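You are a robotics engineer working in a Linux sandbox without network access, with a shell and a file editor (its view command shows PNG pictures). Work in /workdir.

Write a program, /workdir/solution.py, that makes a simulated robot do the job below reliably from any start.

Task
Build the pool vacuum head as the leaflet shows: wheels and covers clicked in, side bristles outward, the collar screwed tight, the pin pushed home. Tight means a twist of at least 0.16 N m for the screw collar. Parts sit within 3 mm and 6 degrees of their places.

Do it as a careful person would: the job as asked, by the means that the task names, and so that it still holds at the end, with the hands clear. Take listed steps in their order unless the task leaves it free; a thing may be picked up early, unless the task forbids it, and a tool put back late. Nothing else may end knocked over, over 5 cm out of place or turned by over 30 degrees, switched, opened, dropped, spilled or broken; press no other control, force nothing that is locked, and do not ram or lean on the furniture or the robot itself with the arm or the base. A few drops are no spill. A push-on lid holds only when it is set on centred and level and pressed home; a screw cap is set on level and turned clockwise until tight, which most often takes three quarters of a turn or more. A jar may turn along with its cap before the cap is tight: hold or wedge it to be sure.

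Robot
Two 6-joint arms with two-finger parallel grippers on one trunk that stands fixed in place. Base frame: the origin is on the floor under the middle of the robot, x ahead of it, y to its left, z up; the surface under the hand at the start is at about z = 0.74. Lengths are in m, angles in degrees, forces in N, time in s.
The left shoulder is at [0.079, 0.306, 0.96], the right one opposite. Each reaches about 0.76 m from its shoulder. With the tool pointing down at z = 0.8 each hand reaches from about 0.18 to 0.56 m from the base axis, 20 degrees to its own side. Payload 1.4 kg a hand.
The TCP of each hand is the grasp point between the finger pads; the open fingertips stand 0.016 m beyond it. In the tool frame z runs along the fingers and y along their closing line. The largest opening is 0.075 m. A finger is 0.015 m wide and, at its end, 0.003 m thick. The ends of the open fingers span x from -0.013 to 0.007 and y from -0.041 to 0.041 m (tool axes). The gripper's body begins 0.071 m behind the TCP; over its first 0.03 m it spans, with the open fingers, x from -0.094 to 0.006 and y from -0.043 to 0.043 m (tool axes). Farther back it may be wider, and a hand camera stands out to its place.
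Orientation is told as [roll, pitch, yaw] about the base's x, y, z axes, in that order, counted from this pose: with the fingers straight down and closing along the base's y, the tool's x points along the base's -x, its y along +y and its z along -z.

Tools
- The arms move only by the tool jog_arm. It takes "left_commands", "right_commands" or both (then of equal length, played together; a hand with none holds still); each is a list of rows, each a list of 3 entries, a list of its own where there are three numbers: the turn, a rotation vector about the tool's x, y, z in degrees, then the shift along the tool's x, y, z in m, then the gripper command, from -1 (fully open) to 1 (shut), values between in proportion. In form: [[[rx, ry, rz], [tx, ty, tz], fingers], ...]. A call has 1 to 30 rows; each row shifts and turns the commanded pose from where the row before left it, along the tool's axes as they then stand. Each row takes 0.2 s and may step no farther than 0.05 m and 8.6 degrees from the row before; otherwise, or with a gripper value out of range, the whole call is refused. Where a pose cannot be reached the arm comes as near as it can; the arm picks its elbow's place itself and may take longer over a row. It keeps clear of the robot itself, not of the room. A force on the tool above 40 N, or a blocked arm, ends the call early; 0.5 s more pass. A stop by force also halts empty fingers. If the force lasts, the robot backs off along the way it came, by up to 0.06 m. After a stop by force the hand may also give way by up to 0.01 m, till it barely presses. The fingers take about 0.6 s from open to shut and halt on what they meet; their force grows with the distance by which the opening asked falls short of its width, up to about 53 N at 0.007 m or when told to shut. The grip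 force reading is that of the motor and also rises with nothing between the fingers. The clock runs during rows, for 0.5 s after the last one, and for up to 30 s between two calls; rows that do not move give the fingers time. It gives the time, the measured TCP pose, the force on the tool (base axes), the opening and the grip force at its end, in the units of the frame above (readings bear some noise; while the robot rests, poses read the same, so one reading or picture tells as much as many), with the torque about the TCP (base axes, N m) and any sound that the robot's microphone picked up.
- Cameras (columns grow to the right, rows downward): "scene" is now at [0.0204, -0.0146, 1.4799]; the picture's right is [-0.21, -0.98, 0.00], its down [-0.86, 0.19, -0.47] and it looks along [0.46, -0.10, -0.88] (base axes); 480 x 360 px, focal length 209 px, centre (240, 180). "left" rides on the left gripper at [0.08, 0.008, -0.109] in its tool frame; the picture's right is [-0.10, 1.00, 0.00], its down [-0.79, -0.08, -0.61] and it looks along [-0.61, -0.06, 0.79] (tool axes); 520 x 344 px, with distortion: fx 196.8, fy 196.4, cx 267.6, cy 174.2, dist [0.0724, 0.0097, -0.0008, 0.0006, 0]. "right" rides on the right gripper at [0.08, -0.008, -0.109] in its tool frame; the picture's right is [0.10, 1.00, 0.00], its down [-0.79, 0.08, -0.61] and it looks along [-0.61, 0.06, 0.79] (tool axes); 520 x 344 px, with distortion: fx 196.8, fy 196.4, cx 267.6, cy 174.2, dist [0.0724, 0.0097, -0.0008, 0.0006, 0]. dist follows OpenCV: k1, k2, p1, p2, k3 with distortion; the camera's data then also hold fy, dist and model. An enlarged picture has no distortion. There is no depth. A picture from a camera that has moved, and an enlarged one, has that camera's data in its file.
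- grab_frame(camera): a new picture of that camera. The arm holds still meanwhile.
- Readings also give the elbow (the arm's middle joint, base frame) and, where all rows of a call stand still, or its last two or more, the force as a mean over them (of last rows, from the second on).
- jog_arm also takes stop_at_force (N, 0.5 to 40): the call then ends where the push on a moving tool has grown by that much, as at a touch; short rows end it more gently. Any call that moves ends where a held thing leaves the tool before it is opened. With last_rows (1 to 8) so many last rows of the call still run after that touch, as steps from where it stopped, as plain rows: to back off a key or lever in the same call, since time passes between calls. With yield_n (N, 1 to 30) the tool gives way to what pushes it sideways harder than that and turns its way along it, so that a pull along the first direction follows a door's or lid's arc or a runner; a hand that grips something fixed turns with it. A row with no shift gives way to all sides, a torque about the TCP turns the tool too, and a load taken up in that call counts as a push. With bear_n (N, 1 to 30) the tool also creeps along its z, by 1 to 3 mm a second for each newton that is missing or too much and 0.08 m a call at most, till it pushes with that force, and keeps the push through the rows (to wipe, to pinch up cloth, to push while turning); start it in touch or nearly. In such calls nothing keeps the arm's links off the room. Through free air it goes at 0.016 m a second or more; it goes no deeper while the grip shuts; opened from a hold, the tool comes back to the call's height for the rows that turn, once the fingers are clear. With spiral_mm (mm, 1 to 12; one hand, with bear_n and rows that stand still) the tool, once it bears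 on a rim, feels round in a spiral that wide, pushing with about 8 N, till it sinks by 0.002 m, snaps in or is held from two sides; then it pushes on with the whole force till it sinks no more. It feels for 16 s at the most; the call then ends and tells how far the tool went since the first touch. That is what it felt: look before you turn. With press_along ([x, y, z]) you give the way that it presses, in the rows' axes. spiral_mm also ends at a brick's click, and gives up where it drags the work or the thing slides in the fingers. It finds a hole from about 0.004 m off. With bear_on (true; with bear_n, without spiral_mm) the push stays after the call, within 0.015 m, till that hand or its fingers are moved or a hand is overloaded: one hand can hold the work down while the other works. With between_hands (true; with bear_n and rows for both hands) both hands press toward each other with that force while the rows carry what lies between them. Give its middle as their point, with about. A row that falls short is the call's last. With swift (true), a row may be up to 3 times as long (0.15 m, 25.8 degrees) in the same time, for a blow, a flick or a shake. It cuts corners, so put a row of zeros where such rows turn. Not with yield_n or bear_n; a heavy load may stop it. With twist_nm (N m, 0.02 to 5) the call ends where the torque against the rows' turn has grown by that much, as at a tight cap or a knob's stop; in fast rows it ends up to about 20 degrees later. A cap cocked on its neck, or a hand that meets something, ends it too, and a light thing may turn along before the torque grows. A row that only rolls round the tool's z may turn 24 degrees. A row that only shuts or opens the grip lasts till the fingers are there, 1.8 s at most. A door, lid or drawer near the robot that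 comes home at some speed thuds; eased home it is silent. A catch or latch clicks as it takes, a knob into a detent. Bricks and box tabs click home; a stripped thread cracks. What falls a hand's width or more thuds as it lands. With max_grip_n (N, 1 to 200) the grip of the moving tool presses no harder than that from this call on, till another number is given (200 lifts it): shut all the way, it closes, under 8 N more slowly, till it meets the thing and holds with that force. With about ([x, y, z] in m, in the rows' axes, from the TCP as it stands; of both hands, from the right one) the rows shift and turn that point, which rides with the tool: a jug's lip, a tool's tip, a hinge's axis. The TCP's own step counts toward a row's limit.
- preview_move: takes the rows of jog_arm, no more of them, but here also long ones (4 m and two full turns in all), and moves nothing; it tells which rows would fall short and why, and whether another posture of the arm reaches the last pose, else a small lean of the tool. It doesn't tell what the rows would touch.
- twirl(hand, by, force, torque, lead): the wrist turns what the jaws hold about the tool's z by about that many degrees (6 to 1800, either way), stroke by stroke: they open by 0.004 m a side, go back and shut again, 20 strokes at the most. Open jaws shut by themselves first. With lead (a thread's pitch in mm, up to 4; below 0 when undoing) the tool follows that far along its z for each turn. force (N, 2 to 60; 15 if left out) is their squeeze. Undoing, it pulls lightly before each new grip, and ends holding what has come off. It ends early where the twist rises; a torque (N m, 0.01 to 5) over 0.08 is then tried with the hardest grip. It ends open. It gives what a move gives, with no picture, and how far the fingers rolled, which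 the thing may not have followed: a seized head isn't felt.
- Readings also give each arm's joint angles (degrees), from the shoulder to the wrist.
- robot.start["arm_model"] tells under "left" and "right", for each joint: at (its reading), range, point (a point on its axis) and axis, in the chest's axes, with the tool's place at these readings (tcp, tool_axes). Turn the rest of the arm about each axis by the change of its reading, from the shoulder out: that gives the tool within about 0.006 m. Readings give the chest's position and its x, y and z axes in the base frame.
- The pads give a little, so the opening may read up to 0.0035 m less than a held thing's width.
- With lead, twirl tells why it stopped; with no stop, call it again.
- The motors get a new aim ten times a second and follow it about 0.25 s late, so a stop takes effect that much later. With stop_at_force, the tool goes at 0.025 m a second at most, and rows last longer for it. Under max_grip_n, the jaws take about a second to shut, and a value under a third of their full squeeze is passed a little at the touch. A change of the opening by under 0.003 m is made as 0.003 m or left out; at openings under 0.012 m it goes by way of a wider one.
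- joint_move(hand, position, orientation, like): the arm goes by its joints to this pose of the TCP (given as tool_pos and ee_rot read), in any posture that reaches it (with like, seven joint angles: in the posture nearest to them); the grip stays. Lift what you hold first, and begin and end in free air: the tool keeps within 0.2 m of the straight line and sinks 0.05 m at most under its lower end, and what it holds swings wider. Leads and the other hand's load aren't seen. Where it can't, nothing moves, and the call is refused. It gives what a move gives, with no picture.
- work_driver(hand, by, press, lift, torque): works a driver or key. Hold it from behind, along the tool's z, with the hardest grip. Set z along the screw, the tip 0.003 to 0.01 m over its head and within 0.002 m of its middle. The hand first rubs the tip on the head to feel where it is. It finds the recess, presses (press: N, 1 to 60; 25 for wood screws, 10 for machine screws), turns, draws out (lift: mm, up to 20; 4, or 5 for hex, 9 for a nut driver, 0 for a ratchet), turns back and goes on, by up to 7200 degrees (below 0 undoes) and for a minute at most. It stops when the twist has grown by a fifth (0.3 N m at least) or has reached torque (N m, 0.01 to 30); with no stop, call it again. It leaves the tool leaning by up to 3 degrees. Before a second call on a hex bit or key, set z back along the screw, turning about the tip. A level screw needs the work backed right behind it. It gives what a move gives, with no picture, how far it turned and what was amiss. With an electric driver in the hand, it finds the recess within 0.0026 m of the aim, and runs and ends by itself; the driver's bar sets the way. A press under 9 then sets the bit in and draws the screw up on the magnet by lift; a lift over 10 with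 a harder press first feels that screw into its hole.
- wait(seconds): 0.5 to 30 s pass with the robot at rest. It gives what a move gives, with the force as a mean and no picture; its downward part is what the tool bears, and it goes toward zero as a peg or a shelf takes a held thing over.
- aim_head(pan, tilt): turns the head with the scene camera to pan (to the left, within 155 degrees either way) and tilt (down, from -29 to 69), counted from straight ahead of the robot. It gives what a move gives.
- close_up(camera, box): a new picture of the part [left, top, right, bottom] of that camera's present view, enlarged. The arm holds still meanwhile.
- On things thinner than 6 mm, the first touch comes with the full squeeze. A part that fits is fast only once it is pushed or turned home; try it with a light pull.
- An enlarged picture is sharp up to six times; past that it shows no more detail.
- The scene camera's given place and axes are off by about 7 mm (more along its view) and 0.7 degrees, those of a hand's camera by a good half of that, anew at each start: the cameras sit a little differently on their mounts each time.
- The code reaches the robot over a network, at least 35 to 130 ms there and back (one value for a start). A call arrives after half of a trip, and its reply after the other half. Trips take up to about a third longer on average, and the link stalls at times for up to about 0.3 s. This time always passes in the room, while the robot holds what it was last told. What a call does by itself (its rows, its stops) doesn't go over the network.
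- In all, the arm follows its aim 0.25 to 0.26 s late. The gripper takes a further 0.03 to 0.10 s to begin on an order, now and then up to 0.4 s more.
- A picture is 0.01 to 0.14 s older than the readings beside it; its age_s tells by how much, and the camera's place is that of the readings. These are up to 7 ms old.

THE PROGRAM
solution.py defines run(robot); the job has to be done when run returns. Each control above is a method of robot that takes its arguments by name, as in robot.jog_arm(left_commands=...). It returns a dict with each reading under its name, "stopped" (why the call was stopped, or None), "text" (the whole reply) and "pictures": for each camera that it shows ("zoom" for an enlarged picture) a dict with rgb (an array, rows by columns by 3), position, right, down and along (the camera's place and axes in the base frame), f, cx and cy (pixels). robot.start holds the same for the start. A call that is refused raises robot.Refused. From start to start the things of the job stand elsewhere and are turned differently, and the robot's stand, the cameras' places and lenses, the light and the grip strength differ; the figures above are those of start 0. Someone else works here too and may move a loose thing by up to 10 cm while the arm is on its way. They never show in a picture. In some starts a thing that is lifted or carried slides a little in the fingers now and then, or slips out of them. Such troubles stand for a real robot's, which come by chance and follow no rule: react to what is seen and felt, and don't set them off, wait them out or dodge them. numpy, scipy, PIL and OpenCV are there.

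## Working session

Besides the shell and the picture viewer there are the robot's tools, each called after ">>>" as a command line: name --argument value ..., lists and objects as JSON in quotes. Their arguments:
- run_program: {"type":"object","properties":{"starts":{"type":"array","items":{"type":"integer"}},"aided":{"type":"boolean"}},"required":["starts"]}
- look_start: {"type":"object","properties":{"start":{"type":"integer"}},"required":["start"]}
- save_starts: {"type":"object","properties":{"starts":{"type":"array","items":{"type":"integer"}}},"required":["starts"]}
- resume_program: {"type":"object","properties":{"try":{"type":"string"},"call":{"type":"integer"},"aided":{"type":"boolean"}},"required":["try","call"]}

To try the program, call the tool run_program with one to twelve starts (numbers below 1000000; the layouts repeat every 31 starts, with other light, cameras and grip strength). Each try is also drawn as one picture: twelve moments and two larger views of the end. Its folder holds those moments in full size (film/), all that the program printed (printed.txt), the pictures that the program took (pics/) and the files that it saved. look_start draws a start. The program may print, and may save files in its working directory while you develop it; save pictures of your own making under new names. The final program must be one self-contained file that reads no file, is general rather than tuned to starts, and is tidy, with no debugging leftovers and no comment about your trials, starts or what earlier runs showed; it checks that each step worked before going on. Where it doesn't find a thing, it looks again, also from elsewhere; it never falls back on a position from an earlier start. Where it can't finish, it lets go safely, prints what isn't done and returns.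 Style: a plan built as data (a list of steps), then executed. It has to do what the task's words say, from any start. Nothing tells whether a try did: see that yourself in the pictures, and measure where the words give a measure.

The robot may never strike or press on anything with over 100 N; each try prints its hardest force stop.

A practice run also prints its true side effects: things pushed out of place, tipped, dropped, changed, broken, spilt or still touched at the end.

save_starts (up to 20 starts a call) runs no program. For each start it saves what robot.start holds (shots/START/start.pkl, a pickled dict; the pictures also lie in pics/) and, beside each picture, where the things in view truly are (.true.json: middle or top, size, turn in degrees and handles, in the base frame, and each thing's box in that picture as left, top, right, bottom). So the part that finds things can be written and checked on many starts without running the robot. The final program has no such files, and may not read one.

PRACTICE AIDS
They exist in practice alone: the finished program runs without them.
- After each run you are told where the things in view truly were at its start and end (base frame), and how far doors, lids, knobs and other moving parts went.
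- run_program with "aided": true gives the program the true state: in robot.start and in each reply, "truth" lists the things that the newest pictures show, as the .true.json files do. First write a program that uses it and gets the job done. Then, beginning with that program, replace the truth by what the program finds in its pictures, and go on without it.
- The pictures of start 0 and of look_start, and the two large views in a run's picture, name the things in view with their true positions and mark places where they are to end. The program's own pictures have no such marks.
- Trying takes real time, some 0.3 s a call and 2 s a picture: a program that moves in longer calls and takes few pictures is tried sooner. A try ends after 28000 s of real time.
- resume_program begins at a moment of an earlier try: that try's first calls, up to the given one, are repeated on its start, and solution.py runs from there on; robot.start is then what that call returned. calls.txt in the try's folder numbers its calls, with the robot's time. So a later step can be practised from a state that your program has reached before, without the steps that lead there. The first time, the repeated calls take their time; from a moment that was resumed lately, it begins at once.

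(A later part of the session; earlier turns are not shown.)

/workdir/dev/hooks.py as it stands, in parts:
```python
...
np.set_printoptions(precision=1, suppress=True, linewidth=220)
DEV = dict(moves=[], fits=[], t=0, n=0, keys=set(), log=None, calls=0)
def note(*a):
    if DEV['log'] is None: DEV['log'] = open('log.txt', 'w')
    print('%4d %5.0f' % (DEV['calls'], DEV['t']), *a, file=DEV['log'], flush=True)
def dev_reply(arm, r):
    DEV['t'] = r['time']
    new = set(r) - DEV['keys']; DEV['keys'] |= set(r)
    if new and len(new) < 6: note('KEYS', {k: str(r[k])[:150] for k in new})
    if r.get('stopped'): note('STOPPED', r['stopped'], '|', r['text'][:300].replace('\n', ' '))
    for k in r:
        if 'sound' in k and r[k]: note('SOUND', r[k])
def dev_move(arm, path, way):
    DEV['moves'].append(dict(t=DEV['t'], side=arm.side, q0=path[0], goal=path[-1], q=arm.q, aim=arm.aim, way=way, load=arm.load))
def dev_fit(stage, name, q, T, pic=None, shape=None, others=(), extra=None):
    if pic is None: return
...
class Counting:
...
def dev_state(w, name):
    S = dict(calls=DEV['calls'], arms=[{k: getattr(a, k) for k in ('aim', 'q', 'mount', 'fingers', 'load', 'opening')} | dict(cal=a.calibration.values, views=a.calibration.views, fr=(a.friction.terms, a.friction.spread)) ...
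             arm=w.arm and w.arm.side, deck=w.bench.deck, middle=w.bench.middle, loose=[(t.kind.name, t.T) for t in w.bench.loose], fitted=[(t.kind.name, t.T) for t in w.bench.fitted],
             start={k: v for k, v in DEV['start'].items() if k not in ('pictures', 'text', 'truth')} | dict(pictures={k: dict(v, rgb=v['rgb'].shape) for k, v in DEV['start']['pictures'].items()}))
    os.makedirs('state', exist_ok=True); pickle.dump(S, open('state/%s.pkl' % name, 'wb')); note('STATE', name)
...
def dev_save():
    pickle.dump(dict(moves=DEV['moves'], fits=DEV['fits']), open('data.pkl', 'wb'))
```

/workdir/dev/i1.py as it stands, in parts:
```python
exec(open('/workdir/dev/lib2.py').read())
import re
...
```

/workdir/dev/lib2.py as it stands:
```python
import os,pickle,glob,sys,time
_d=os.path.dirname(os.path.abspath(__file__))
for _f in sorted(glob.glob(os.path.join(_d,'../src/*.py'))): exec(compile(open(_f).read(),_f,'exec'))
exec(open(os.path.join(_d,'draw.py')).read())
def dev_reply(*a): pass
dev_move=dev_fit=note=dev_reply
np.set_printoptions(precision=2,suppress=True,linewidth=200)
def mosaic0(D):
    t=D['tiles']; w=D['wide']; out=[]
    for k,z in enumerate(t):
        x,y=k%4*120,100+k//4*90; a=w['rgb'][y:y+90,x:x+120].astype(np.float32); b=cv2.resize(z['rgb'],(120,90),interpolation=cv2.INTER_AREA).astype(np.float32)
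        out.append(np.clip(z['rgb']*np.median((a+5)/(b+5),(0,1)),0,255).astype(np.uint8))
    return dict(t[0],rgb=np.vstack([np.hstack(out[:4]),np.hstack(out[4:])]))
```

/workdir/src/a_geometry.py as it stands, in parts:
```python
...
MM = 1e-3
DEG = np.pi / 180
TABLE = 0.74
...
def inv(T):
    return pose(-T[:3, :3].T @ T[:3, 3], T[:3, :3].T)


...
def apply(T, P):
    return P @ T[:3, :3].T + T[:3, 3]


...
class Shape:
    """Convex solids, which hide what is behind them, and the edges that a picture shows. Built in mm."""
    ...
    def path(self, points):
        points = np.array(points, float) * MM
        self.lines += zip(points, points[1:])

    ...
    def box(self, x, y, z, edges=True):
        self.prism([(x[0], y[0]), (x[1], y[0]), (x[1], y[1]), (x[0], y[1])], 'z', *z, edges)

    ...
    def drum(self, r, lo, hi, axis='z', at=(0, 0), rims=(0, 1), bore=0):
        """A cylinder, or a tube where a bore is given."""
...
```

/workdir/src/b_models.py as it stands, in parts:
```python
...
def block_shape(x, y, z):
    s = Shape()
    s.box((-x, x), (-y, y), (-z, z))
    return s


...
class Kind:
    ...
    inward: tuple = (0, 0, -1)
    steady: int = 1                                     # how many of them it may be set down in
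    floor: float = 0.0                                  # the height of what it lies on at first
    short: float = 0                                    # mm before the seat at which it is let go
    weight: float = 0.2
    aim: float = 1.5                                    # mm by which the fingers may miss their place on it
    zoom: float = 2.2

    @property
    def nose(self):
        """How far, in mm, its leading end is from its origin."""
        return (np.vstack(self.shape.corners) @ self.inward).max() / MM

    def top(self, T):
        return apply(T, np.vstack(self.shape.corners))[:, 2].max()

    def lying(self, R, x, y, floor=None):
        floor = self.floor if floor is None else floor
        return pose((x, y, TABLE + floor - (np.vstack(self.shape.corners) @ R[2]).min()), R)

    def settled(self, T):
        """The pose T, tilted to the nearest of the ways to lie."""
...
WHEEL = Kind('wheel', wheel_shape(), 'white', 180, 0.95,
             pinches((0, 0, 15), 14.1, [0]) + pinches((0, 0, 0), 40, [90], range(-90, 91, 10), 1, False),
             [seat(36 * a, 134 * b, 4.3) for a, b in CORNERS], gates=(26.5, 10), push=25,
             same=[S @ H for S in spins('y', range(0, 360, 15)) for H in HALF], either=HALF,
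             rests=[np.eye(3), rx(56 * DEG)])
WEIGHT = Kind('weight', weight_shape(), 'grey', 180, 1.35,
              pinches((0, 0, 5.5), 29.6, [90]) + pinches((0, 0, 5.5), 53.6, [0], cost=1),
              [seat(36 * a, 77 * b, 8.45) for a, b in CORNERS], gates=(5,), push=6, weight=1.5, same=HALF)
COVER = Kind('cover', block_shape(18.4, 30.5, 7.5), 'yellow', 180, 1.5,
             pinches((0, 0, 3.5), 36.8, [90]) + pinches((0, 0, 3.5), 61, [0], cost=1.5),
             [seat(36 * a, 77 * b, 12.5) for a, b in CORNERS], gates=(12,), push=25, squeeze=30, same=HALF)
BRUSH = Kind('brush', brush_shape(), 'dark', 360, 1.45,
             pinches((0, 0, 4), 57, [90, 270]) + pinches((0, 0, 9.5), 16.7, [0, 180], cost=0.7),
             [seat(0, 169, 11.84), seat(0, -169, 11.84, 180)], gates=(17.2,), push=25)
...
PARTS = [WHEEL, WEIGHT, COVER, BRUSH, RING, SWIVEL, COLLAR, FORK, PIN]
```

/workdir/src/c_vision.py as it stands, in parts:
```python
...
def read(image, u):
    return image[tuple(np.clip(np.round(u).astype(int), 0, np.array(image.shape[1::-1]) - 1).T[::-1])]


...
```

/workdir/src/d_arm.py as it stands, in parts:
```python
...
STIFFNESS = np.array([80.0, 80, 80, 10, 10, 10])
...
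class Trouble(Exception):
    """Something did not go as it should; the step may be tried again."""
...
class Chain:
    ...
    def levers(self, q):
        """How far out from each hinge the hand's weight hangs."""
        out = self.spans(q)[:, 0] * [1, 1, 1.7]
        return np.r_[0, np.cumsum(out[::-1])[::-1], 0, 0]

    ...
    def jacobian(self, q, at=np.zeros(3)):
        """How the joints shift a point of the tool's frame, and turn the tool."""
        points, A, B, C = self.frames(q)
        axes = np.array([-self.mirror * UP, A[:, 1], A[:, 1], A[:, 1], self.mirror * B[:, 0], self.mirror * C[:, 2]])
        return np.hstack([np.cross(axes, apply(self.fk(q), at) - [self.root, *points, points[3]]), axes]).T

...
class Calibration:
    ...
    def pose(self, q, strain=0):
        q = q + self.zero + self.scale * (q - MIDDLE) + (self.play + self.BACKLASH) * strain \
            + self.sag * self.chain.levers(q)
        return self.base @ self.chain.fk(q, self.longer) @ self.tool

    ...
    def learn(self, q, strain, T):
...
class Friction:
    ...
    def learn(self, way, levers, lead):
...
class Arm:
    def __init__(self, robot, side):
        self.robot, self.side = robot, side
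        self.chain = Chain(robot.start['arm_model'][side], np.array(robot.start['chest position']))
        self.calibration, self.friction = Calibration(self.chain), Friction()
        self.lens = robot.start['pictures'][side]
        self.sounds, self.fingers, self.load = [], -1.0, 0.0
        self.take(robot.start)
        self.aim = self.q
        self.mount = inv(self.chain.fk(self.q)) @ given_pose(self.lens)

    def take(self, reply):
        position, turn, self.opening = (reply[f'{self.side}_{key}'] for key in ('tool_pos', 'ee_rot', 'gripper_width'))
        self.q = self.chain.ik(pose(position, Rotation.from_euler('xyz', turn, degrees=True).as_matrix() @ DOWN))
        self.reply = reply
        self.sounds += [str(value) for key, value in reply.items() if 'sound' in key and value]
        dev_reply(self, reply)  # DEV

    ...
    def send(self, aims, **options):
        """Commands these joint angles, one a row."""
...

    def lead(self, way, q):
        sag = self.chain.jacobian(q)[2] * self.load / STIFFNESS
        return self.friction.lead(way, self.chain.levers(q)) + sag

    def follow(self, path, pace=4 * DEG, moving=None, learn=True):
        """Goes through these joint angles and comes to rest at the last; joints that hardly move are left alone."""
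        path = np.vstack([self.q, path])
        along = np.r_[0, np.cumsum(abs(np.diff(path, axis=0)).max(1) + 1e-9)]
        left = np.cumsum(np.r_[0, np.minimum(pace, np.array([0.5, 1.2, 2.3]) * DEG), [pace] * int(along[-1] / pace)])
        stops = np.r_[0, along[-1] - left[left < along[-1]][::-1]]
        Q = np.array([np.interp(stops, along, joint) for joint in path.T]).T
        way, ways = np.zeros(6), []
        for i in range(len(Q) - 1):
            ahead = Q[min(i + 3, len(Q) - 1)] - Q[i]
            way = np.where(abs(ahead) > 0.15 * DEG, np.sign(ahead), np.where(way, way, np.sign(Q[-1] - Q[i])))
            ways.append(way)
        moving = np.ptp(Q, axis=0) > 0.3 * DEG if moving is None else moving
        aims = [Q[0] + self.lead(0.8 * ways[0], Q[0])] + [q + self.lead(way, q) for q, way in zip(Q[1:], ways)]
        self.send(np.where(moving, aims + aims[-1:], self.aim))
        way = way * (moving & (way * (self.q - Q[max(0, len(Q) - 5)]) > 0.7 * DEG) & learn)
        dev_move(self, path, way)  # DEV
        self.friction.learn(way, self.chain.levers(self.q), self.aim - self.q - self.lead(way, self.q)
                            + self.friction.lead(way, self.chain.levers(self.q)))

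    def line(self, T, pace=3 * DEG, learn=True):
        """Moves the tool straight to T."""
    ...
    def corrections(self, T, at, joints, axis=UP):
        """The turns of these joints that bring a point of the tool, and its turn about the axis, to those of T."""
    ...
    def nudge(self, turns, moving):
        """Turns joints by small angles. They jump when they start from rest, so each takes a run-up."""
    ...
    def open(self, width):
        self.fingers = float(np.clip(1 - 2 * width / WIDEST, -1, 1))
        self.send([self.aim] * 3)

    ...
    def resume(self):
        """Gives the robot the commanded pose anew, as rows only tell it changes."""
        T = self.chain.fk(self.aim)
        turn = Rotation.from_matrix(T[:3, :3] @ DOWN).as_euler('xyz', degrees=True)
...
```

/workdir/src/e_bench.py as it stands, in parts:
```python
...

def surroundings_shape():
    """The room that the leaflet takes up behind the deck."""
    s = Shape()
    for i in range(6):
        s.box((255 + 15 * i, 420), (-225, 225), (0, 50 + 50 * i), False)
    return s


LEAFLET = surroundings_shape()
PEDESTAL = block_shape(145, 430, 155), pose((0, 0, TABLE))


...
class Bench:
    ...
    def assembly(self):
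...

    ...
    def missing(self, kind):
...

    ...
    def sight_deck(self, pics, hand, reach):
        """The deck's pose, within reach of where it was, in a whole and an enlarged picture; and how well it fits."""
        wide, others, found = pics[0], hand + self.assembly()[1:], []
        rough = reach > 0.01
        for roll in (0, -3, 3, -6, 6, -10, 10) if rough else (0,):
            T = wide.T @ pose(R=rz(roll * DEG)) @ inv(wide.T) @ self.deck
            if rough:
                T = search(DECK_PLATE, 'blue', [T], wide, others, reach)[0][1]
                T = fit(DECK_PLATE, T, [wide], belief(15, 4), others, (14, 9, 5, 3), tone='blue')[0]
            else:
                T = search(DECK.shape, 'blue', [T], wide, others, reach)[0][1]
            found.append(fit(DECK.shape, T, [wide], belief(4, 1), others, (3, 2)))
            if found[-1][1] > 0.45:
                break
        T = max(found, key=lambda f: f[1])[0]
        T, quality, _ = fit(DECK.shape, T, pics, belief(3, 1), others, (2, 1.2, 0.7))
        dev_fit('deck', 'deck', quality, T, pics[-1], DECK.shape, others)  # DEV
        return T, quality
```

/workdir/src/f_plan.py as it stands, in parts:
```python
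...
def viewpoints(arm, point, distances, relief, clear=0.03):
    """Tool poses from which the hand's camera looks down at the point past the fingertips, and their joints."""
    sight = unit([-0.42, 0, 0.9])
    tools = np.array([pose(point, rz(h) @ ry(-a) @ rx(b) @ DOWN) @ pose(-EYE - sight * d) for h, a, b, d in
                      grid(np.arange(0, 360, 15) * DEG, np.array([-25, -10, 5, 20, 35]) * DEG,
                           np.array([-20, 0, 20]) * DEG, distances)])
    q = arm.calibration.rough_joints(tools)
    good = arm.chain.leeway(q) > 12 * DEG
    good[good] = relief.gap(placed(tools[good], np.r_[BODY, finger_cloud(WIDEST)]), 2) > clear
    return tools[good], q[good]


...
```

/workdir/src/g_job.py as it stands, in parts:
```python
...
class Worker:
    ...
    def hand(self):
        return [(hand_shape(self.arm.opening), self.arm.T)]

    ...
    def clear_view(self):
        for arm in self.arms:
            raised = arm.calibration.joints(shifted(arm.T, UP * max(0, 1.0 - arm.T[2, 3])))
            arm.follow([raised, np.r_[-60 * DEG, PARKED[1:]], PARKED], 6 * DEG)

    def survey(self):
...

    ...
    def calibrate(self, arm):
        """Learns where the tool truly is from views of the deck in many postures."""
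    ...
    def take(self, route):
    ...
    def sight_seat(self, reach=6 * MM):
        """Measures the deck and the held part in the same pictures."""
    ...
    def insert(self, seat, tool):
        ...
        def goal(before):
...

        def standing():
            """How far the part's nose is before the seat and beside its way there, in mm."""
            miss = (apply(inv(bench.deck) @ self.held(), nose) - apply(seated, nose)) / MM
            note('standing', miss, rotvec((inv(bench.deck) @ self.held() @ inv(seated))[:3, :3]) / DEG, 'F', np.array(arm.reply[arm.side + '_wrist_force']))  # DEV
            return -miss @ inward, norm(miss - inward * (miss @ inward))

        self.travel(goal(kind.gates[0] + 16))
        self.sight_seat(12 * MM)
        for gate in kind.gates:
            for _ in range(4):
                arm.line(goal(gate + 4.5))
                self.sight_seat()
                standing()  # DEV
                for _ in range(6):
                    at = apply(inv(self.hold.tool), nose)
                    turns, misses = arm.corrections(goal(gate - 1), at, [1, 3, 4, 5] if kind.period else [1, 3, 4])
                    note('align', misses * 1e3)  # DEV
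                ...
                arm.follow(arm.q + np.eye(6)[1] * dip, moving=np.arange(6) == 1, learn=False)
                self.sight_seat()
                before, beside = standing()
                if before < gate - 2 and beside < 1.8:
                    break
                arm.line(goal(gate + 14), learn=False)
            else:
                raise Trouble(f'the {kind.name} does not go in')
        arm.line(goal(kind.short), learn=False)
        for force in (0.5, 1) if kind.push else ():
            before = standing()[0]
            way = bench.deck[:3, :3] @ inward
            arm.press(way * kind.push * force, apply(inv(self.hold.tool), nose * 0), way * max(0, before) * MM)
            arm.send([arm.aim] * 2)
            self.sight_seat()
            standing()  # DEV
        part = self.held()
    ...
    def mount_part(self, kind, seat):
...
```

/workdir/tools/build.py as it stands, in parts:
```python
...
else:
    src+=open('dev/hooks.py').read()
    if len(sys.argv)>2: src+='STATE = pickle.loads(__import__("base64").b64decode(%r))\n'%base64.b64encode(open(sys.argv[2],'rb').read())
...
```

```bash
cd /workdir; python - <<'E'
import re
def sub(f,a,b,n=1):
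    s=open(f).read(); assert s.count(a)>=1,(f,a); open(f,'w').write(s.replace(a,b) if n==0 else s.replace(a,b,n))
f='src/d_arm.py'
sub(f,"""        self.sounds += [str(value) for key, value in reply.items() if 'sound' in key and value]
""","""        self.sounds += [reply['heard']] if reply.get('heard') else []
""")
sub(f,"""        self.take(robot.start)
        self.aim = self.q
""","""        self.take(robot.start)
        self.aim, self.strain = self.q, np.zeros(6)     # strain: which way each joint last turned
""")
sub(f,'''    @property
    def strain(self):
        """Which way each motor pulls, from -1 to 1."""
        return np.clip((self.aim - self.q) / (np.array([0.3, 1, 0.8, 0.8, 0.8, 0.8]) * DEG), -1, 1)

''','')
sub(f,"""        self.send(np.where(moving, aims + aims[-1:], self.aim))
        way = way * (moving & (way * (self.q - Q[max(0, len(Q) - 5)]) > 0.7 * DEG) & learn)
        dev_move(self, path, way)  # DEV
        self.friction.learn(way, self.chain.levers(self.q), self.aim - self.q - self.lead(way, self.q)
                            + self.friction.lead(way, self.chain.levers(self.q)))
""","""        slack = np.where(moving, Q[-1], self.q) + self.lead(np.zeros(6), Q[-1])
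        self.send([*np.where(moving, aims + aims[-1:] * 2, self.aim), slack])
        self.strain = np.where(moving, way, self.strain)
        way = way * (moving & (way * (self.q - Q[max(0, len(Q) - 5)]) > 0.7 * DEG) & learn)
        dev_move(self, path, way, aims[-1])  # DEV
        self.friction.learn(way, self.chain.levers(self.q), aims[-1] - self.q - self.sag(self.q))
""")
sub(f,"""    def lead(self, way, q):
        sag = self.chain.jacobian(q)[2] * self.load / STIFFNESS
        return self.friction.lead(way, self.chain.levers(q)) + sag
""","""    def sag(self, q):
        return self.chain.jacobian(q)[2] * self.load / STIFFNESS

    def lead(self, way, q):
        return self.friction.lead(way, self.chain.levers(q)) + self.sag(q)
""")
sub(f,'''"""Goes through these joint angles and comes to rest at the last; joints that hardly move are left alone."""''','''"""Goes through these joint angles, comes to rest at the last and slackens, so that no joint creeps on.
        Joints that hardly move are left alone."""''')
f='src/e_bench.py'
sub(f,'''PEDESTAL = block_shape(145, 430, 155), pose((0, 0, TABLE))
''','''TRUNK = trunk_shape(), pose()
''')
sub(f,'''LEAFLET = surroundings_shape()
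''','''def trunk_shape():
    """The room that the robot's own stand and shoulders take up."""
    s = Shape()
    s.box((-150, 170), (-450, 450), (740, 900), False)
    for y in (-300, 0, 300):
        s.drum(70, 900, 1080, at=(60 * bool(y), y))
    return s


LEAFLET = leaflet_shape()
''')
sub(f,'def surroundings_shape','def leaflet_shape')
sub(f,'PEDESTAL','TRUNK',0)
sub(f,"""        wide, others, found = pics[0], hand + self.assembly()[1:], []
""","""        dev_deck(self, pics, hand, reach)  # DEV
        wide, others, found = pics[0], hand + self.assembly()[1:], []
""")
sub('src/b_models.py','weight=1.5','weight=2.2')
f='src/g_job.py'
sub(f,"""        for arm in self.arms:
            raised""","""        for arm in self.arms:
            arm.resume()
            raised""")
f='dev/hooks.py'
sub(f,"""def dev_move(arm, path, way):
    DEV['moves'].append(dict(t=DEV['t'], side=arm.side, q0=path[0], goal=path[-1], q=arm.q, aim=arm.aim, way=way, load=arm.load))
""","""def dev_move(arm, path, way, peak):
    DEV['moves'].append(dict(t=DEV['t'], side=arm.side, q0=path[0], goal=path[-1], q=arm.q, aim=peak, way=way, load=arm.load))
def dev_pic(pic): return dict(jpg=cv2.imencode('.jpg', pic.rgb, [1, 95])[1], f=pic.f, c=pic.centre, cam=pic.T, d=pic.distance)
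def dev_deck(bench, pics, hand, reach):
    w = DEV['w']; K = {id(k.shape): k.name for k in PARTS}
    DEV['decks'].append(dict(n=DEV['n'] + 1, t=DEV['t'], pics=[dev_pic(p) for p in pics], tool=hand[0][1], w=w.arm.opening, held=[(K[id(s)], T) for s, T in hand[1:]], reach=reach, deck=bench.deck, side=w.arm.side,
                             fitted=[(t.kind.name, t.T) for t in bench.fitted], q=w.arm.q, strain=w.arm.strain, mount=w.arm.mount, load=w.arm.load))
""")
sub(f,"moves=[], fits=[],","moves=[], fits=[], decks=[],")
sub(f,"""    for k in r:
        if 'sound' in k and r[k]: note('SOUND', r[k])
""","""    if r.get('heard'): note('HEARD', r['heard'])
""")
sub(f,"fits=DEV['fits'])","fits=DEV['fits'], decks=DEV['decks'])")
sub(f,"'load', 'opening')","'load', 'opening', 'strain')",0)
sub('dev/lib2.py',"dev_move=dev_fit=note=dev_reply","dev_move=dev_fit=dev_deck=note=dev_reply")
E
cat dev/h13.py
```

```text
from lib2 import *
import lib2
for st in map(int,sys.argv[1:]):
    D=pickle.load(open(f'../runs/009_start{st}/scene.pkl','rb')); m=mosaic0(D); pic=Picture(m,given_pose(m),.85)
    lib2.mosaic=lambda r: pic
    class Rb: start=pickle.load(open(f'../shots/{st-31}/start.pkl','rb'))
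    w=Worker(Rb); B=w.bench; B.overview(); out=[]; t0=time.time()
    for k in PARTS:
        L=[t for t in B.loose if t.kind is k]
        if not L: continue
        mid=np.mean([t.T for t in L],0); s=k.name[:3]+':'
        for seat in sorted(k.seats,key=lambda S:-apart(B.deck@S,mid))[:len(L)]:
            r=Route(B,w.arms,k,seat); th=r.choose([t for t in B.loose if t.kind is k]); c,arm,hold,tool=r.pick(th); B.loose.remove(th)
            try: arm.q=arm.calibration.joints(tool); T,ok=r.place(arm,hold); s+=' %s%.1f%s'%(arm.side[0],c,'' if ok else '*')
            except Trouble: s+=' X'
            B.fitted.append(Thing(k,seat))
        out.append(s)
    print(st,B.deck[:2,3],' '.join(out),'%.0fs'%(time.time()-t0))
```

```bash
cd /workdir; python - <<'E'
def sub(f,a,b,n=1):
    s=open(f).read(); assert s.count(a)>=1,(f,a); open(f,'w').write(s.replace(a,b) if n==0 else s.replace(a,b,n))
f='src/g_job.py'
s=open(f).read()
a=s.index("        for gate in kind.gates:"); b=s.index("        arm.line(goal(kind.short), learn=False)")
s=s[:a]+'''        shoulder = np.arange(6) == 1
        for gate in kind.gates:
            arm.line(goal(gate + 8))
            for _ in range(5):
                for _ in range(8):
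                    self.sight_seat()
                    standing()  # DEV
                    at = apply(inv(self.hold.tool), nose)
                    turns, misses = arm.corrections(goal(gate - 1), at, [1, 3, 4, 5] if kind.period else [1, 3, 4])
                    note('align', misses * 1e3)  # DEV
                    if misses[3:].max() < 0.7 * MM:
                        break
                    arm.nudge(turns, (misses > 0.55 * MM) & (np.arange(6) > 2))
                dip = arm.corrections(goal(max(-1, gate - 5)), at, [1, 3, 4])[0][1]
                arm.follow(arm.q + shoulder * dip, moving=shoulder, learn=False)
                self.sight_seat()
                before, beside = standing()
                if before < gate - 2 and beside < 1.8:
                    break
                rise = arm.corrections(goal(gate + 8), at, [1, 3, 4])[0][1]
                arm.follow(arm.q + shoulder * rise, moving=shoulder, learn=False)
            else:
                raise Trouble(f'the {kind.name} does not go in')
'''+s[b:]
open(f,'w').write(s)
sub('src/f_plan.py',"np.array([-25, -10, 5, 20, 35])","np.array([-10, 5, 20, 35, 50])")
sub('src/f_plan.py',"np.array([-20, 0, 20])","np.array([-15, 0, 15])")
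E
cat > dev/main1.py <<'E'
def run(robot):
    robot = Counting(robot); DEV['start'] = robot.start
    w = DEV['w'] = Worker(robot)
    try:
        w.clear_view(); w.survey()
        note('missing', [k.name for k in PARTS if w.bench.missing(k)])
        for arm in w.arms[::-1]: w.calibrate(arm)
        dev_state(w, 'calibrated')
        for kind, i in [(WHEEL, 0), (WHEEL, 3), (WEIGHT, 0), (WEIGHT, 3), (COVER, 3), (COVER, 0), (BRUSH, 1), (BRUSH, 0)]:
            w.mount_part(kind, kind.seats[i]); dev_state(w, kind.name + str(i))
    except Exception as e:
        note(traceback.format_exc()); print(repr(e))
    dev_save()
E
python tools/build.py dev/main1.py; cd dev; OMP_NUM_THREADS=1 python h13.py 31 33 34 35 37 38 > ../tmp/a.txt & OMP_NUM_THREADS=1 python h13.py 40 41 43 45 47 49; wait; cat ../tmp/a.txt
```

```text
1727 lines
40 [0.37 0.04] whe: l0.2 l0.9 l0.6 l0.6 wei: l0.0 l0.2 l2.1 l2.4 cov: r1.0 r1.8 r0.8 r2.8 bru: l3.8 r3.8 rin: l1.0 swi: r0.2 col: r4.0 for: r0.9 pin: X 2s
41 [ 0.42 -0.14] whe: l4.0* l6.1* l4.0 l10.6* wei: l3.5 r4.1 l0.2 l8.0* cov: r0.8 r1.7 r2.9 linf* bru: r1.5 r8.2* rin: X swi: r0.4 col: linf* for: r0.7 pin: r6.8* 6s
43 [ 0.38 -0.1 ] whe: l4.0* l4.5* l0.9 l4.6 wei: l1.7 l4.6 l1.8 l9.2* cov: r0.8 r0.8 r1.0 r1.0 bru: r1.0 r2.0 rin: l1.8 swi: r0.4 col: r2.7 for: r0.4 pin: r7.8* 5s
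45 [ 0.38 -0.1 ] whe: r0.8 l4.0* l0.2 l8.2* wei: l2.0 l4.5 l0.0 l8.2* cov: r0.8 r0.8 r1.0 r9.4* bru: r1.7 r1.7 rin: l3.2 swi: l1.2 col: r2.4 for: r2.0 pin: r5.3 5s
47 [0.38 0.11] whe: l0.0 l0.2 l0.3 l1.9 wei: l0.0 l0.0 l0.9 l1.9 cov: r4.8* r4.8* r1.0 r3.1 bru: r5.7* r3.6 rin: l1.0 swi: l0.0 col: l2.8 for: r2.9 pin: X 3s
49 [0.38 0.03] whe: l0.2 l1.0 l0.2 l0.4 wei: l0.0 l0.9 l1.2 l2.0 cov: r1.1 r2.3 r6.0* r12.4* bru: r4.8* r0.8 rin: l1.0 swi: l0.5 col: r4.4 for: r0.9 pin: r9.6* 3s
31 [ 0.35 -0.14] whe: l4.0* l4.4* l1.5 l7.5* wei: l2.0 l3.6 l0.0 l0.2 cov: r0.8 r2.1 r2.7 r7.8* bru: r0.8 r1.7 rin: l1.7 swi: l1.9 col: r2.4 for: r0.2 6s
33 [ 0.34 -0.07] whe: l4.5* l3.8 l0.1 l4.7 wei: l0.9 l1.7 l0.2 l0.9 cov: r0.8 r0.8 r1.6 r9.8* bru: r1.0 r0.8 rin: l1.7 swi: r0.0 col: r2.3 for: r0.2 pin: r7.3* 3s
34 [0.37 0.05] whe: l0.1 l0.5 l0.0 l1.7 wei: l0.0 l0.9 l2.4 l8.9* cov: r4.8* r4.8* r0.8 r2.4 bru: r4.8* rin: l1.0 swi: l0.5 col: linf for: r1.0 pin: X 3s
35 [ 0.44 -0.04] whe: l3.2 l5.9* l8.0* l10.4* wei: r0.8 l1.4 l0.2 l0.0 cov: r1.0 r2.0 r1.3 r4.3 bru: r4.8* r8.3* rin: linf swi: l3.7 col: linf* for: r1.2 pin: r7.6* 7s
37 [0.38 0.1 ] whe: l0.0 l0.1 l0.4 l3.1 wei: l0.0 l0.0 l1.9 l2.0 cov: r4.8* r4.8* r5.1* r10.7* bru: r4.8* r0.8 rin: l1.0 swi: l0.5 col: linf for: l3.5 pin: r11.2* 4s
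38 [ 0.42 -0.  ] whe: l1.0 l2.0 l0.1 l4.4 wei: l0.2 l2.0 l0.0 l9.0 cov: r1.0 r2.5 r0.8 r1.7 bru: r4.8* r0.8 rin: l1.7 swi: r1.3 col: r3.7 for: r0.9 pin: r10.6* 3s
```

>>> run_program --starts '[31,33,40,49]'

```text
start 31: the program ran to its end; ended at 457 s after 291 calls; force stops 0; side effects: vac wheel4 is still touched; picture: runs/012_start31/film.png
truly, at the start (base frame, m): vacuum head deck middle [0.346, -0.141, 0.771], turned -90.0 degrees; ballast weight middle [0.545, 0.374, 0.748], turned 38.0 degrees; ballast weight middle [0.346, 0.299, 0.748], turned -3.0 degrees; ballast weight middle [0.477, 0.248, 0.748], turned -17.0 degrees; ballast weight middle [0.377, 0.389, 0.748], turned -115.0 degrees; side brush middle [0.387, -0.488, 0.752], turned -52.0 degrees; side brush middle [0.546, -0.484, 0.752], turned -46.0 degrees; slip ring middle [0.488, 0.009, 0.756], turned -107.0 degrees; hose swivel middle [0.563, 0.091, 0.769], turned 89.0 degrees; pole fork middle [0.5, -0.336, 0.802], turned -109.0 degrees; vacuum wheel middle [0.205, 0.05, 0.76], turned 114.0 degrees; weight cover middle [0.432, -0.62, 0.748], turned 76.0 degrees; vacuum wheel middle [0.465, 0.351, 0.76], turned -73.0 degrees; weight cover middle [0.231, -0.479, 0.748], turned 1.0 degrees; vacuum wheel middle [0.632, 0.242, 0.76], turned -27.0 degrees; weight cover middle [0.218, -0.334, 0.748], turned 130.0 degrees
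truly, at the end (base frame, m): vacuum head deck middle [0.347, -0.139, 0.771], turned -90.0 degrees; ballast weight middle [0.545, 0.374, 0.748], turned 38.0 degrees; ballast weight middle [0.346, 0.299, 0.748], turned -3.0 degrees; ballast weight middle [0.477, 0.248, 0.748], turned -17.0 degrees; ballast weight middle [0.377, 0.389, 0.748], turned -115.0 degrees; side brush middle [0.387, -0.488, 0.752], turned -52.0 degrees; side brush middle [0.546, -0.484, 0.752], turned -46.0 degrees; slip ring middle [0.488, 0.009, 0.756], turned -107.0 degrees; hose swivel middle [0.563, 0.091, 0.769], turned 89.0 degrees; fork pin middle [0.572, -0.408, 0.748], turned 64.0 degrees; vacuum wheel middle [0.205, 0.05, 0.76], turned 114.0 degrees; weight cover middle [0.432, -0.62, 0.748], turned 76.0 degrees; vacuum wheel middle [0.383, -0.005, 0.76], turned -90.0 degrees; weight cover middle [0.231, -0.479, 0.748], turned 1.0 degrees; vacuum wheel middle [0.632, 0.242, 0.76], turned -27.0 degrees; weight cover middle [0.218, -0.334, 0.748], turned 130.0 degrees
Trouble('the wheel does not go in')

start 33: the program ran to its end; ended at 320 s after 193 calls; force stops 0; side effects: vac wheel3 is still touched; picture: runs/012_start33/film.png
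truly, at the start (base frame, m): vacuum head deck middle [0.346, -0.071, 0.771], turned -90.0 degrees; ballast weight middle [0.584, 0.265, 0.748], turned 121.0 degrees; ballast weight middle [0.32, 0.473, 0.748], turned -127.0 degrees; ballast weight middle [0.539, 0.38, 0.748], turned 68.0 degrees; ballast weight middle [0.268, 0.358, 0.748], turned 47.0 degrees; side brush middle [0.243, -0.505, 0.752], turned 28.0 degrees; side brush middle [0.429, -0.388, 0.752], turned -74.0 degrees; slip ring middle [0.52, 0.076, 0.756], turned -86.0 degrees; hose swivel middle [0.462, -0.308, 0.769], turned 166.0 degrees; pole fork middle [0.49, -0.239, 0.802], turned -92.0 degrees; fork pin middle [0.268, -0.318, 0.748], turned -120.0 degrees; vacuum wheel middle [0.435, 0.118, 0.757], turned 174.0 degrees; weight cover middle [0.592, -0.356, 0.748], turned -43.0 degrees; vacuum wheel middle [0.524, 0.194, 0.76], turned -147.0 degrees; weight cover middle [0.338, -0.418, 0.748], turned 49.0 degrees; vacuum wheel middle [0.396, 0.386, 0.76], turned -111.0 degrees
truly, at the end (base frame, m): vacuum head deck middle [0.346, -0.071, 0.771], turned -90.0 degrees; ballast weight middle [0.584, 0.265, 0.748], turned 121.0 degrees; ballast weight middle [0.32, 0.473, 0.748], turned -127.0 degrees; ballast weight middle [0.539, 0.38, 0.748], turned 68.0 degrees; ballast weight middle [0.268, 0.358, 0.748], turned 47.0 degrees; side brush middle [0.243, -0.505, 0.752], turned 28.0 degrees; side brush middle [0.429, -0.388, 0.752], turned -74.0 degrees; slip ring middle [0.52, 0.076, 0.756], turned -86.0 degrees; hose swivel middle [0.462, -0.308, 0.769], turned 166.0 degrees; pole fork middle [0.49, -0.239, 0.802], turned -92.0 degrees; fork pin middle [0.268, -0.318, 0.748], turned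 -120.0 degrees; vacuum wheel middle [0.435, 0.118, 0.757], turned 174.0 degrees; weight cover middle [0.592, -0.356, 0.748], turned -43.0 degrees; vacuum wheel middle [0.524, 0.194, 0.76], turned -147.0 degrees; weight cover middle [0.338, -0.418, 0.748], turned 49.0 degrees; vacuum wheel middle [0.387, 0.06, 0.792], turned -90.0 degrees
Trouble('the wheel does not go in')

start 40: the program ran to its end; ended at 1010 s after 755 calls; force stops 0; side effects: none; picture: runs/012_start40/film.png
truly, at the start (base frame, m): vacuum head deck middle [0.381, 0.035, 0.771], turned -90.0 degrees; ballast weight middle [0.246, 0.447, 0.748], turned -12.0 degrees; ballast weight middle [0.377, 0.479, 0.748], turned -139.0 degrees; ballast weight middle [0.64, 0.457, 0.748], turned -1.0 degrees; ballast weight middle [0.426, 0.57, 0.748], turned -1.0 degrees; side brush middle [0.27, -0.208, 0.752], turned 61.0 degrees; side brush middle [0.632, -0.26, 0.752], turned -157.0 degrees; slip ring middle [0.525, 0.17, 0.756], turned -73.0 degrees; hose swivel middle [0.516, -0.244, 0.769], turned -175.0 degrees; pole fork middle [0.534, -0.156, 0.802], turned -92.0 degrees; vacuum wheel middle [0.254, 0.234, 0.76], turned -126.0 degrees; weight cover middle [0.371, -0.333, 0.748], turned 17.0 degrees; vacuum wheel middle [0.576, 0.259, 0.76], turned -154.0 degrees; weight cover middle [0.468, -0.357, 0.748], turned 51.0 degrees; vacuum wheel middle [0.542, 0.407, 0.76], turned -106.0 degrees; vacuum wheel middle [0.565, 0.516, 0.76], turned -70.0 degrees
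truly, at the end (base frame, m): vacuum head deck middle [0.382, 0.025, 0.771], turned -89.0 degrees; ballast weight middle [0.246, 0.447, 0.748], turned -12.0 degrees; ballast weight middle [0.416, 0.102, 0.764], turned 91.0 degrees; ballast weight middle [0.64, 0.457, 0.748], turned -1.0 degrees; ballast weight middle [0.347, -0.053, 0.764], turned -88.0 degrees; side brush middle [0.386, -0.151, 0.768], turned -89.0 degrees; side brush middle [0.378, 0.2, 0.768], turned 91.0 degrees; slip ring middle [0.525, 0.17, 0.756], turned -73.0 degrees; hose swivel middle [0.516, -0.244, 0.769], turned -175.0 degrees; pole fork middle [0.534, -0.156, 0.802], turned -92.0 degrees; fork pin middle [0.547, -0.348, 0.748], turned -45.0 degrees; vacuum wheel middle [0.348, -0.11, 0.761], turned -89.0 degrees; weight cover middle [0.416, 0.102, 0.769], turned 91.0 degrees; vacuum wheel middle [0.576, 0.259, 0.76], turned -154.0 degrees; weight cover middle [0.347, -0.053, 0.769], turned 92.0 degrees; vacuum wheel middle [0.415, 0.159, 0.761], turned -89.0 degrees

start 49: the program ran to its end; ended at 422 s after 276 calls; force stops 0; side effects: vac wheel1 is still touched; picture: runs/012_start49/film.png
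truly, at the start (base frame, m): vacuum head deck middle [0.381, 0.035, 0.771], turned -90.0 degrees; ballast weight middle [0.249, 0.349, 0.748], turned -132.0 degrees; ballast weight middle [0.629, 0.345, 0.748], turned -169.0 degrees; ballast weight middle [0.539, 0.555, 0.748], turned -158.0 degrees; ballast weight middle [0.369, 0.507, 0.748], turned -128.0 degrees; side brush middle [0.368, -0.34, 0.752], turned -111.0 degrees; side brush middle [0.334, -0.421, 0.752], turned 28.0 degrees; slip ring middle [0.53, 0.183, 0.756], turned -101.0 degrees; hose swivel middle [0.583, 0.268, 0.769], turned 122.0 degrees; pole fork middle [0.528, -0.144, 0.802], turned -67.0 degrees; fork pin middle [0.262, -0.205, 0.748], turned -116.0 degrees; vacuum wheel middle [0.342, 0.427, 0.76], turned 84.0 degrees; weight cover middle [0.573, -0.202, 0.748], turned -28.0 degrees; vacuum wheel middle [0.263, 0.235, 0.76], turned -122.0 degrees; weight cover middle [0.271, -0.315, 0.748], turned -99.0 degrees; vacuum wheel middle [0.488, 0.252, 0.76], turned 127.0 degrees
truly, at the end (base frame, m): vacuum head deck middle [0.381, 0.035, 0.771], turned -90.0 degrees; ballast weight middle [0.249, 0.349, 0.748], turned -132.0 degrees; ballast weight middle [0.629, 0.345, 0.748], turned -169.0 degrees; ballast weight middle [0.539, 0.555, 0.748], turned -158.0 degrees; ballast weight middle [0.369, 0.507, 0.748], turned -128.0 degrees; side brush middle [0.368, -0.34, 0.752], turned -111.0 degrees; side brush middle [0.334, -0.421, 0.752], turned 28.0 degrees; slip ring middle [0.53, 0.183, 0.756], turned -101.0 degrees; hose swivel middle [0.583, 0.268, 0.769], turned 122.0 degrees; pole fork middle [0.528, -0.144, 0.802], turned -67.0 degrees; fork pin middle [0.262, -0.205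, 0.748], turned -116.0 degrees; vacuum wheel middle [0.348, -0.103, 0.799], turned 90.0 degrees; weight cover middle [0.573, -0.202, 0.748], turned -28.0 degrees; vacuum wheel middle [0.263, 0.235, 0.76], turned -122.0 degrees; weight cover middle [0.271, -0.315, 0.748], turned -99.0 degrees; vacuum wheel middle [0.417, 0.169, 0.761], turned 90.0 degrees
Trouble('the wheel does not go in')
```

```bash
cd /workdir; cat > tools/lg.sh <<'E'
#!/bin/bash
# lg.sh run from to [pattern to drop]
awk -v a=$2 -v b=$3 '$2>=a && $2<=b' runs/$1/log.txt | grep -vE "${4:- fit }" | sed -E 's/ +/ /g; s/\[ /[/g; s/\. /.0 /g' | cut -c1-150
E
chmod +x tools/lg.sh; tools/lg.sh 012_start33 200 400 " fit |held 0"; grep -h calib runs/012_start{31,33,49}/log.txt | sed -E 's/ +/ /g' | cut -d' ' -f5- | paste - - - 
```

```text
 98 202 calib 0.45 [-1.6 -1.5 0.6 0.0 -0.0 -0.0 ]
 104 216 calib 0.45 [0.3 1.5 -0.8 -0.2 0.0 0.4]
 107 223 calib 0.38 [-0.4 3.0 0.0 0.2 -0.3 -0.2]
 110 227 calib 0.44 [1.3 -1.5 0.5 0.1 -0.1 0.1]
 113 234 calib 0.35 [-0.8 5.7 1.0 -0.0 -0.0 0.1]
 116 240 calib 0.26 [-1.0 -12.9 -0.9 -0.6 0.3 -0.1]
 116 240 STATE calibrated
 116 240 choose [4.6 0.0 0.2 0.0 ] False
 120 246 take wheel left 0.0 at [385.8 392.1 761.5] w 0.0141 q [-11.7 37.8 100.6 42.8 88.0 -29.8]
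 124 251 trim [0.0 1.5 0.0 1.0 0.5 0.1]
 125 253 grip 13.0 14.1 40.3
 127 255 place True [378.7 63.5 787.6] q [32.1 47.4 82.7 51.2 87.6 33.9]
 132 264 deck 0.36 [-2.0 1.9 2.7 0.9 1.8 0.5]
 135 266 deck 0.44 [0.4 1.4 -2.9 -0.5 -1.7 -0.3]
 135 266 standing [-1.4 -1.8 39.1] [0.5 1.7 0.2] F [-4.9 2.7 -1.5]
 135 266 align [0.0 13.4 0.0 6.1 2.3 0.1]
 139 270 deck 0.43 [0.9 -0.8 0.5 -0.3 -0.2 0.0 ]
 139 270 standing [3.3 -2.2 38.6] [0.6 0.7 0.3] F [1.5 -1.1 -0.9]
 139 270 align [0.0 14.0 0.0 2.2 0.1 0.3]
 143 274 deck 0.43 [0.3 -0.0 -0.1 -0.0 -0.0 0.1]
 143 274 standing [4.5 -3.0 38.3] [0.4 0.4 0.3] F [3.2 -3.3 0.0 ]
 143 274 align [0.0 14.1 0.0 0.7 0.1 0.3]
 147 278 deck 0.43 [-0.8 -0.2 0.1 0.1 0.1 -0.1]
 147 278 standing [3.1 -2.0 38.6] [0.7 0.8 0.3] F [-2.8 2.5 -0.6]
 147 278 align [0.0 14.1 0.0 2.5 0.2 0.3]
 151 282 deck 0.43 [0.7 0.7 0.1 -0.0 0.1 0.1]
 151 282 standing [4.2 -2.8 38.7] [0.5 0.5 0.4] F [-0.4 -0.1 -1.4]
 151 282 align [0.0 14.4 0.0 1.2 0.2 0.4]
 155 286 deck 0.43 [-0.5 -0.6 -0.3 0.1 -0.1 -0.1]
 155 286 standing [6.2 -4.1 38.7] [0.2 0.1 0.3] F [0.3 -0.1 -0.5]
 155 286 align [0.0 14.7 0.0 1.1 0.1 0.3]
 159 290 deck 0.43 [-0.4 -0.4 -0.1 -0.1 -0.0 -0.1]
 159 290 standing [6.2 -4.1 38.8] [0.2 0.1 0.3] F [0.2 0.5 -1.3]
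 159 290 align [0.0 14.8 0.0 1.0 0.1 0.3]
 163 294 deck 0.43 [-0.4 0.6 0.2 0.0 0.1 0.0 ]
 163 294 standing [7.2 -4.8 38.8] [0.1 -0.1 0.3] F [-3.5 2.8 -2.0 ]
 163 294 align [0.0 15.0 0.0 2.2 0.0 0.4]
 168 300 deck 0.43 [-0.1 0.1 -0.5 0.1 0.0 0.1]
 168 300 standing [1.7 -1.3 29.5] [1.2 1.7 0.2] F [-8.5 4.0 -0.9]
 171 302 deck 0.42 [1.2 0.5 0.4 -0.1 -0.1 0.1]
 171 302 standing [4.1 -2.9 35.2] [0.7 1.0 0.3] F [1.6 -1.2 0.4]
 171 302 align [0.0 10.8 0.0 0.2 0.0 0.4]
 174 304 deck 0.43 [-0.6 0.1 -0.5 0.0 0.0 -0.0 ]
 174 304 standing [1.7 -1.3 29.1] [1.2 1.7 0.3] F [-2.0 0.9 1.8]
 177 306 deck 0.43 [0.6 -0.1 0.4 0.0 -0.1 0.0 ]
 177 306 standing [3.5 -2.3 32.9] [0.8 1.2 0.3] F [1.4 -1.0 -1.7]
 177 306 align [0.0 8.4 0.0 0.4 0.1 0.3]
 180 308 deck 0.43 [-0.6 0.3 -0.2 -0.0 0.2 -0.1]
 180 308 standing [1.6 -1.2 29.0 ] [1.3 1.8 0.3] F [-4.0 2.1 0.1]
 183 311 deck 0.43 [-0.1 -0.5 0.5 -0.1 -0.1 -0.1]
 183 311 standing [4.4 -2.9 35.9] [0.7 1.0 0.4] F [-0.3 0.4 -0.6]
 183 311 align [0.0 11.6 0.0 0.1 0.2 0.5]
 186 313 deck 0.42 [0.0 0.3 -0.3 0.0 0.0 0.1]
 186 313 standing [1.5 -1.1 29.4] [1.3 2.0 0.6] F [-4.1 1.7 0.5]
 189 315 deck 0.43 [0.4 -0.2 -0.0 0.0 -0.1 0.1]
 189 315 standing [3.5 -2.4 34.3] [0.8 1.4 0.6] F [-1.5 0.9 -0.4]
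 189 315 align [0.0 9.8 0.0 0.2 0.3 0.6]
 192 318 deck 0.43 [0.3 0.5 -0.1 -0.0 0.1 0.0 ]
 192 318 standing [1.4 -1.1 29.5] [1.4 2.0 0.5] F [-3.8 2.2 0.4]
 193 320 Traceback (most recent call last):
0.50 [ 6.4 6.5 2.5 1.7 -3.6 -0.4]	0.41 [-3.5 1.7 2. -1.8 -1.1 -0.6]	0.52 [-8.7 4.4 -3.1 -0.4 -0.8 -0. ]
0.51 [ 0.3 -7.4 -2.7 1.3 0.3 -0.9]	0.32 [-9. -9. -5.4 1. -1.4 0.2]	0.51 [ 7.7 -0.6 -2.2 -0.1 -0.2 0.3]
0.48 [ 2.4 -3.4 -1.1 0.4 0.2 0.2]	0.52 [-0.9 0.1 1.2 -0.2 -0.1 -0.2]	0.27 [ 6.9 -13.5 -6.5 3.8 0.5 1.6]
0.52 [ 2.2 0. 0.6 0.2 -0.2 0.1]	0.47 [ 1.1 -1.5 0.4 0.1 0. 0.1]	0.50 [ 4.6 13.2 0.8 3. 1.7 2.2]
0.32 [ 5.6 -19.2 1.6 -0.2 1.1 -0.4]	0.40 [ 1.8 -9.7 -5. -0.2 1.6 0.1]	0.31 [-3.9 14.6 -2.3 0.5 0.7 -1.8]
0.50 [-5.6 9.2 -6.7 1.6 0.3 -1. ]	0.23 [-5.3 -5.9 -7.2 0.8 -1.9 -0.7]	0.51 [-3.7 11.6 -7.2 1.3 0.3 -0.5]
0.48 [ 1. 2.6 3.9 -0.4 -0.5 -0.4]	0.41 [ 1. 3.4 0.1 0.4 0. -0.2]	0.50 [-2.4 3.2 1. 0.4 -0.1 0.3]
0.30 [-2.3 -9.6 0.3 -0.3 -1.7 -0.2]	0.31 [ 3. -16.4 2.1 0.5 -0.7 -0.5]	0.51 [ 0.7 -0.3 0.8 -0. -0.3 0. ]
0.23 [-11.9 -8.5 -6.3 0.2 0.5 -2.2]	calibrated	0.47 [ 0.4 -5.4 -1.5 -1. 2.2 2.9]
0.27 [ 3.5 17.9 3.4 2.1 0.2 0. ]	0.47 [-1.3 -0.9 -0.3 -0.6 0.4 0.1]	0.39 [-1.6 9. -2.5 0.8 -0.1 -0.1]
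0.46 [ 4.8 -2.9 -1.2 -0.3 0.2 0.5]	0.47 [ 3. 5.4 -0.4 -0.4 0.1 -0. ]	0.20 [ -0.4 -25.2 -13.6 -1.1 -3.2 0.2]
0.48 [-1.4 -1.8 -2. -0.3 0.1 0.3]	0.39 [ 3.6 -0.6 -0.5 0.1 -0.5 -0.4]	0.48 [-0.5 0.6 -0.5 0.2 0. 0. ]
0.31 [-7.6 -1.4 2.8 0.2 -3.5 -0.2]	0.47 [ 0.3 -1.2 -0.6 0. 0. 0. ]	0.34 [ 4.4 -2.4 -0.1 1.7 -1.5 -2.4]
0.30 [ 0.6 2.5 -3.4 1.1 -0.6 -1.2]	0.26 [-4.4 8.1 -0.3 1. -4.4 -1.3]	0.28 [ -2.7 -20.9 -2.1 3.8 -5. 1.5]
0.44 [-3.4 -7.9 1.6 1.3 -3.1 -1.8]	0.42 [-5.1 1.2 0.2 -0.3 -0.1 0.1]	0.44 [ 0.3 2.2 -1.9 -0.6 -1.1 0.3]
0.24 [ 8.1 -12.7 -1.7 0.8 2.6 0.2]	0.45 [-1.6 -1.5 0.6 0. -0. -0. ]	0.45 [ 0.3 1.5 -0.8 -0.2 0. 0.4]
0.38 [-0.4 3. 0. 0.2 -0.3 -0.2]	0.44 [ 1.3 -1.5 0.5 0.1 -0.1 0.1]	0.35 [-0.8 5.7 1. -0. -0. 0.1]
0.26 [ -1. -12.9 -0.9 -0.6 0.3 -0.1]	calibrated	0.44 [-0.9 2.6 -1.3 -0.3 -2.7 -3.4]
0.28 [-4. 6.2 5.7 -0. 0.2 -0.3]	0.31 [ -3. -13.9 2.7 -0.8 -1.3 -0.8]	0.44 [-4.1 1.5 -2.9 -1. -0.9 -0.7]
0.38 [ 0.8 -5.6 0.4 -0.6 0.4 0.2]	0.35 [ 5.2 1.9 -0. -0.5 0.7 -0. ]	0.44 [-2. -2.3 -1.1 0.4 -0.2 -0.3]
0.38 [ 1.1 -0.2 -3.1 -0.1 0.1 -0.1]	0.31 [-1.4 -3.2 0.5 -0.3 -0.1 -0. ]	0.46 [-1.6 -2.2 -1.6 -0.2 0.1 -0.1]
0.33 [ 0.3 3.9 -2.6 0.3 -0. -0.4]	0.31 [ 2.7 1.9 -0.4 -0.6 0.8 -0.5]	0.37 [-1.3 1. -0. -0.2 -0.2 -0.3]
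0.42 [-1.6 -2.5 -0.7 0.2 0. 0.2]	0.55 [ 1.7 0.2 -1. 0.1 0.8 6.1]	0.37 [ 12.9 -22.2 -2. -2.7 1.8 -1.3]
0.44 [-0.7 10.9 -1.8 1.5 -0.5 -0.1]	0.53 [-24.1 -16.1 -6.5 -2.7 1.3 -1.1]	0.37 [ 1.6 -3.5 -2.5 0.1 0.5 0.2]
0.53 [ 1.5 10. 6.2 1.7 -0.5 1.9]	0.32 [ 4.6 -7.6 -0.4 -0.1 0.7 -0.1]	0.55 [-0.1 1.6 -1. -0.3 -1.2 0.4]
0.41 [-2.2 0.3 -0.7 0.1 0.2 -0. ]	0.38 [0.2 1.8 0.8 1. 0.7 0.6]	calibrated
```

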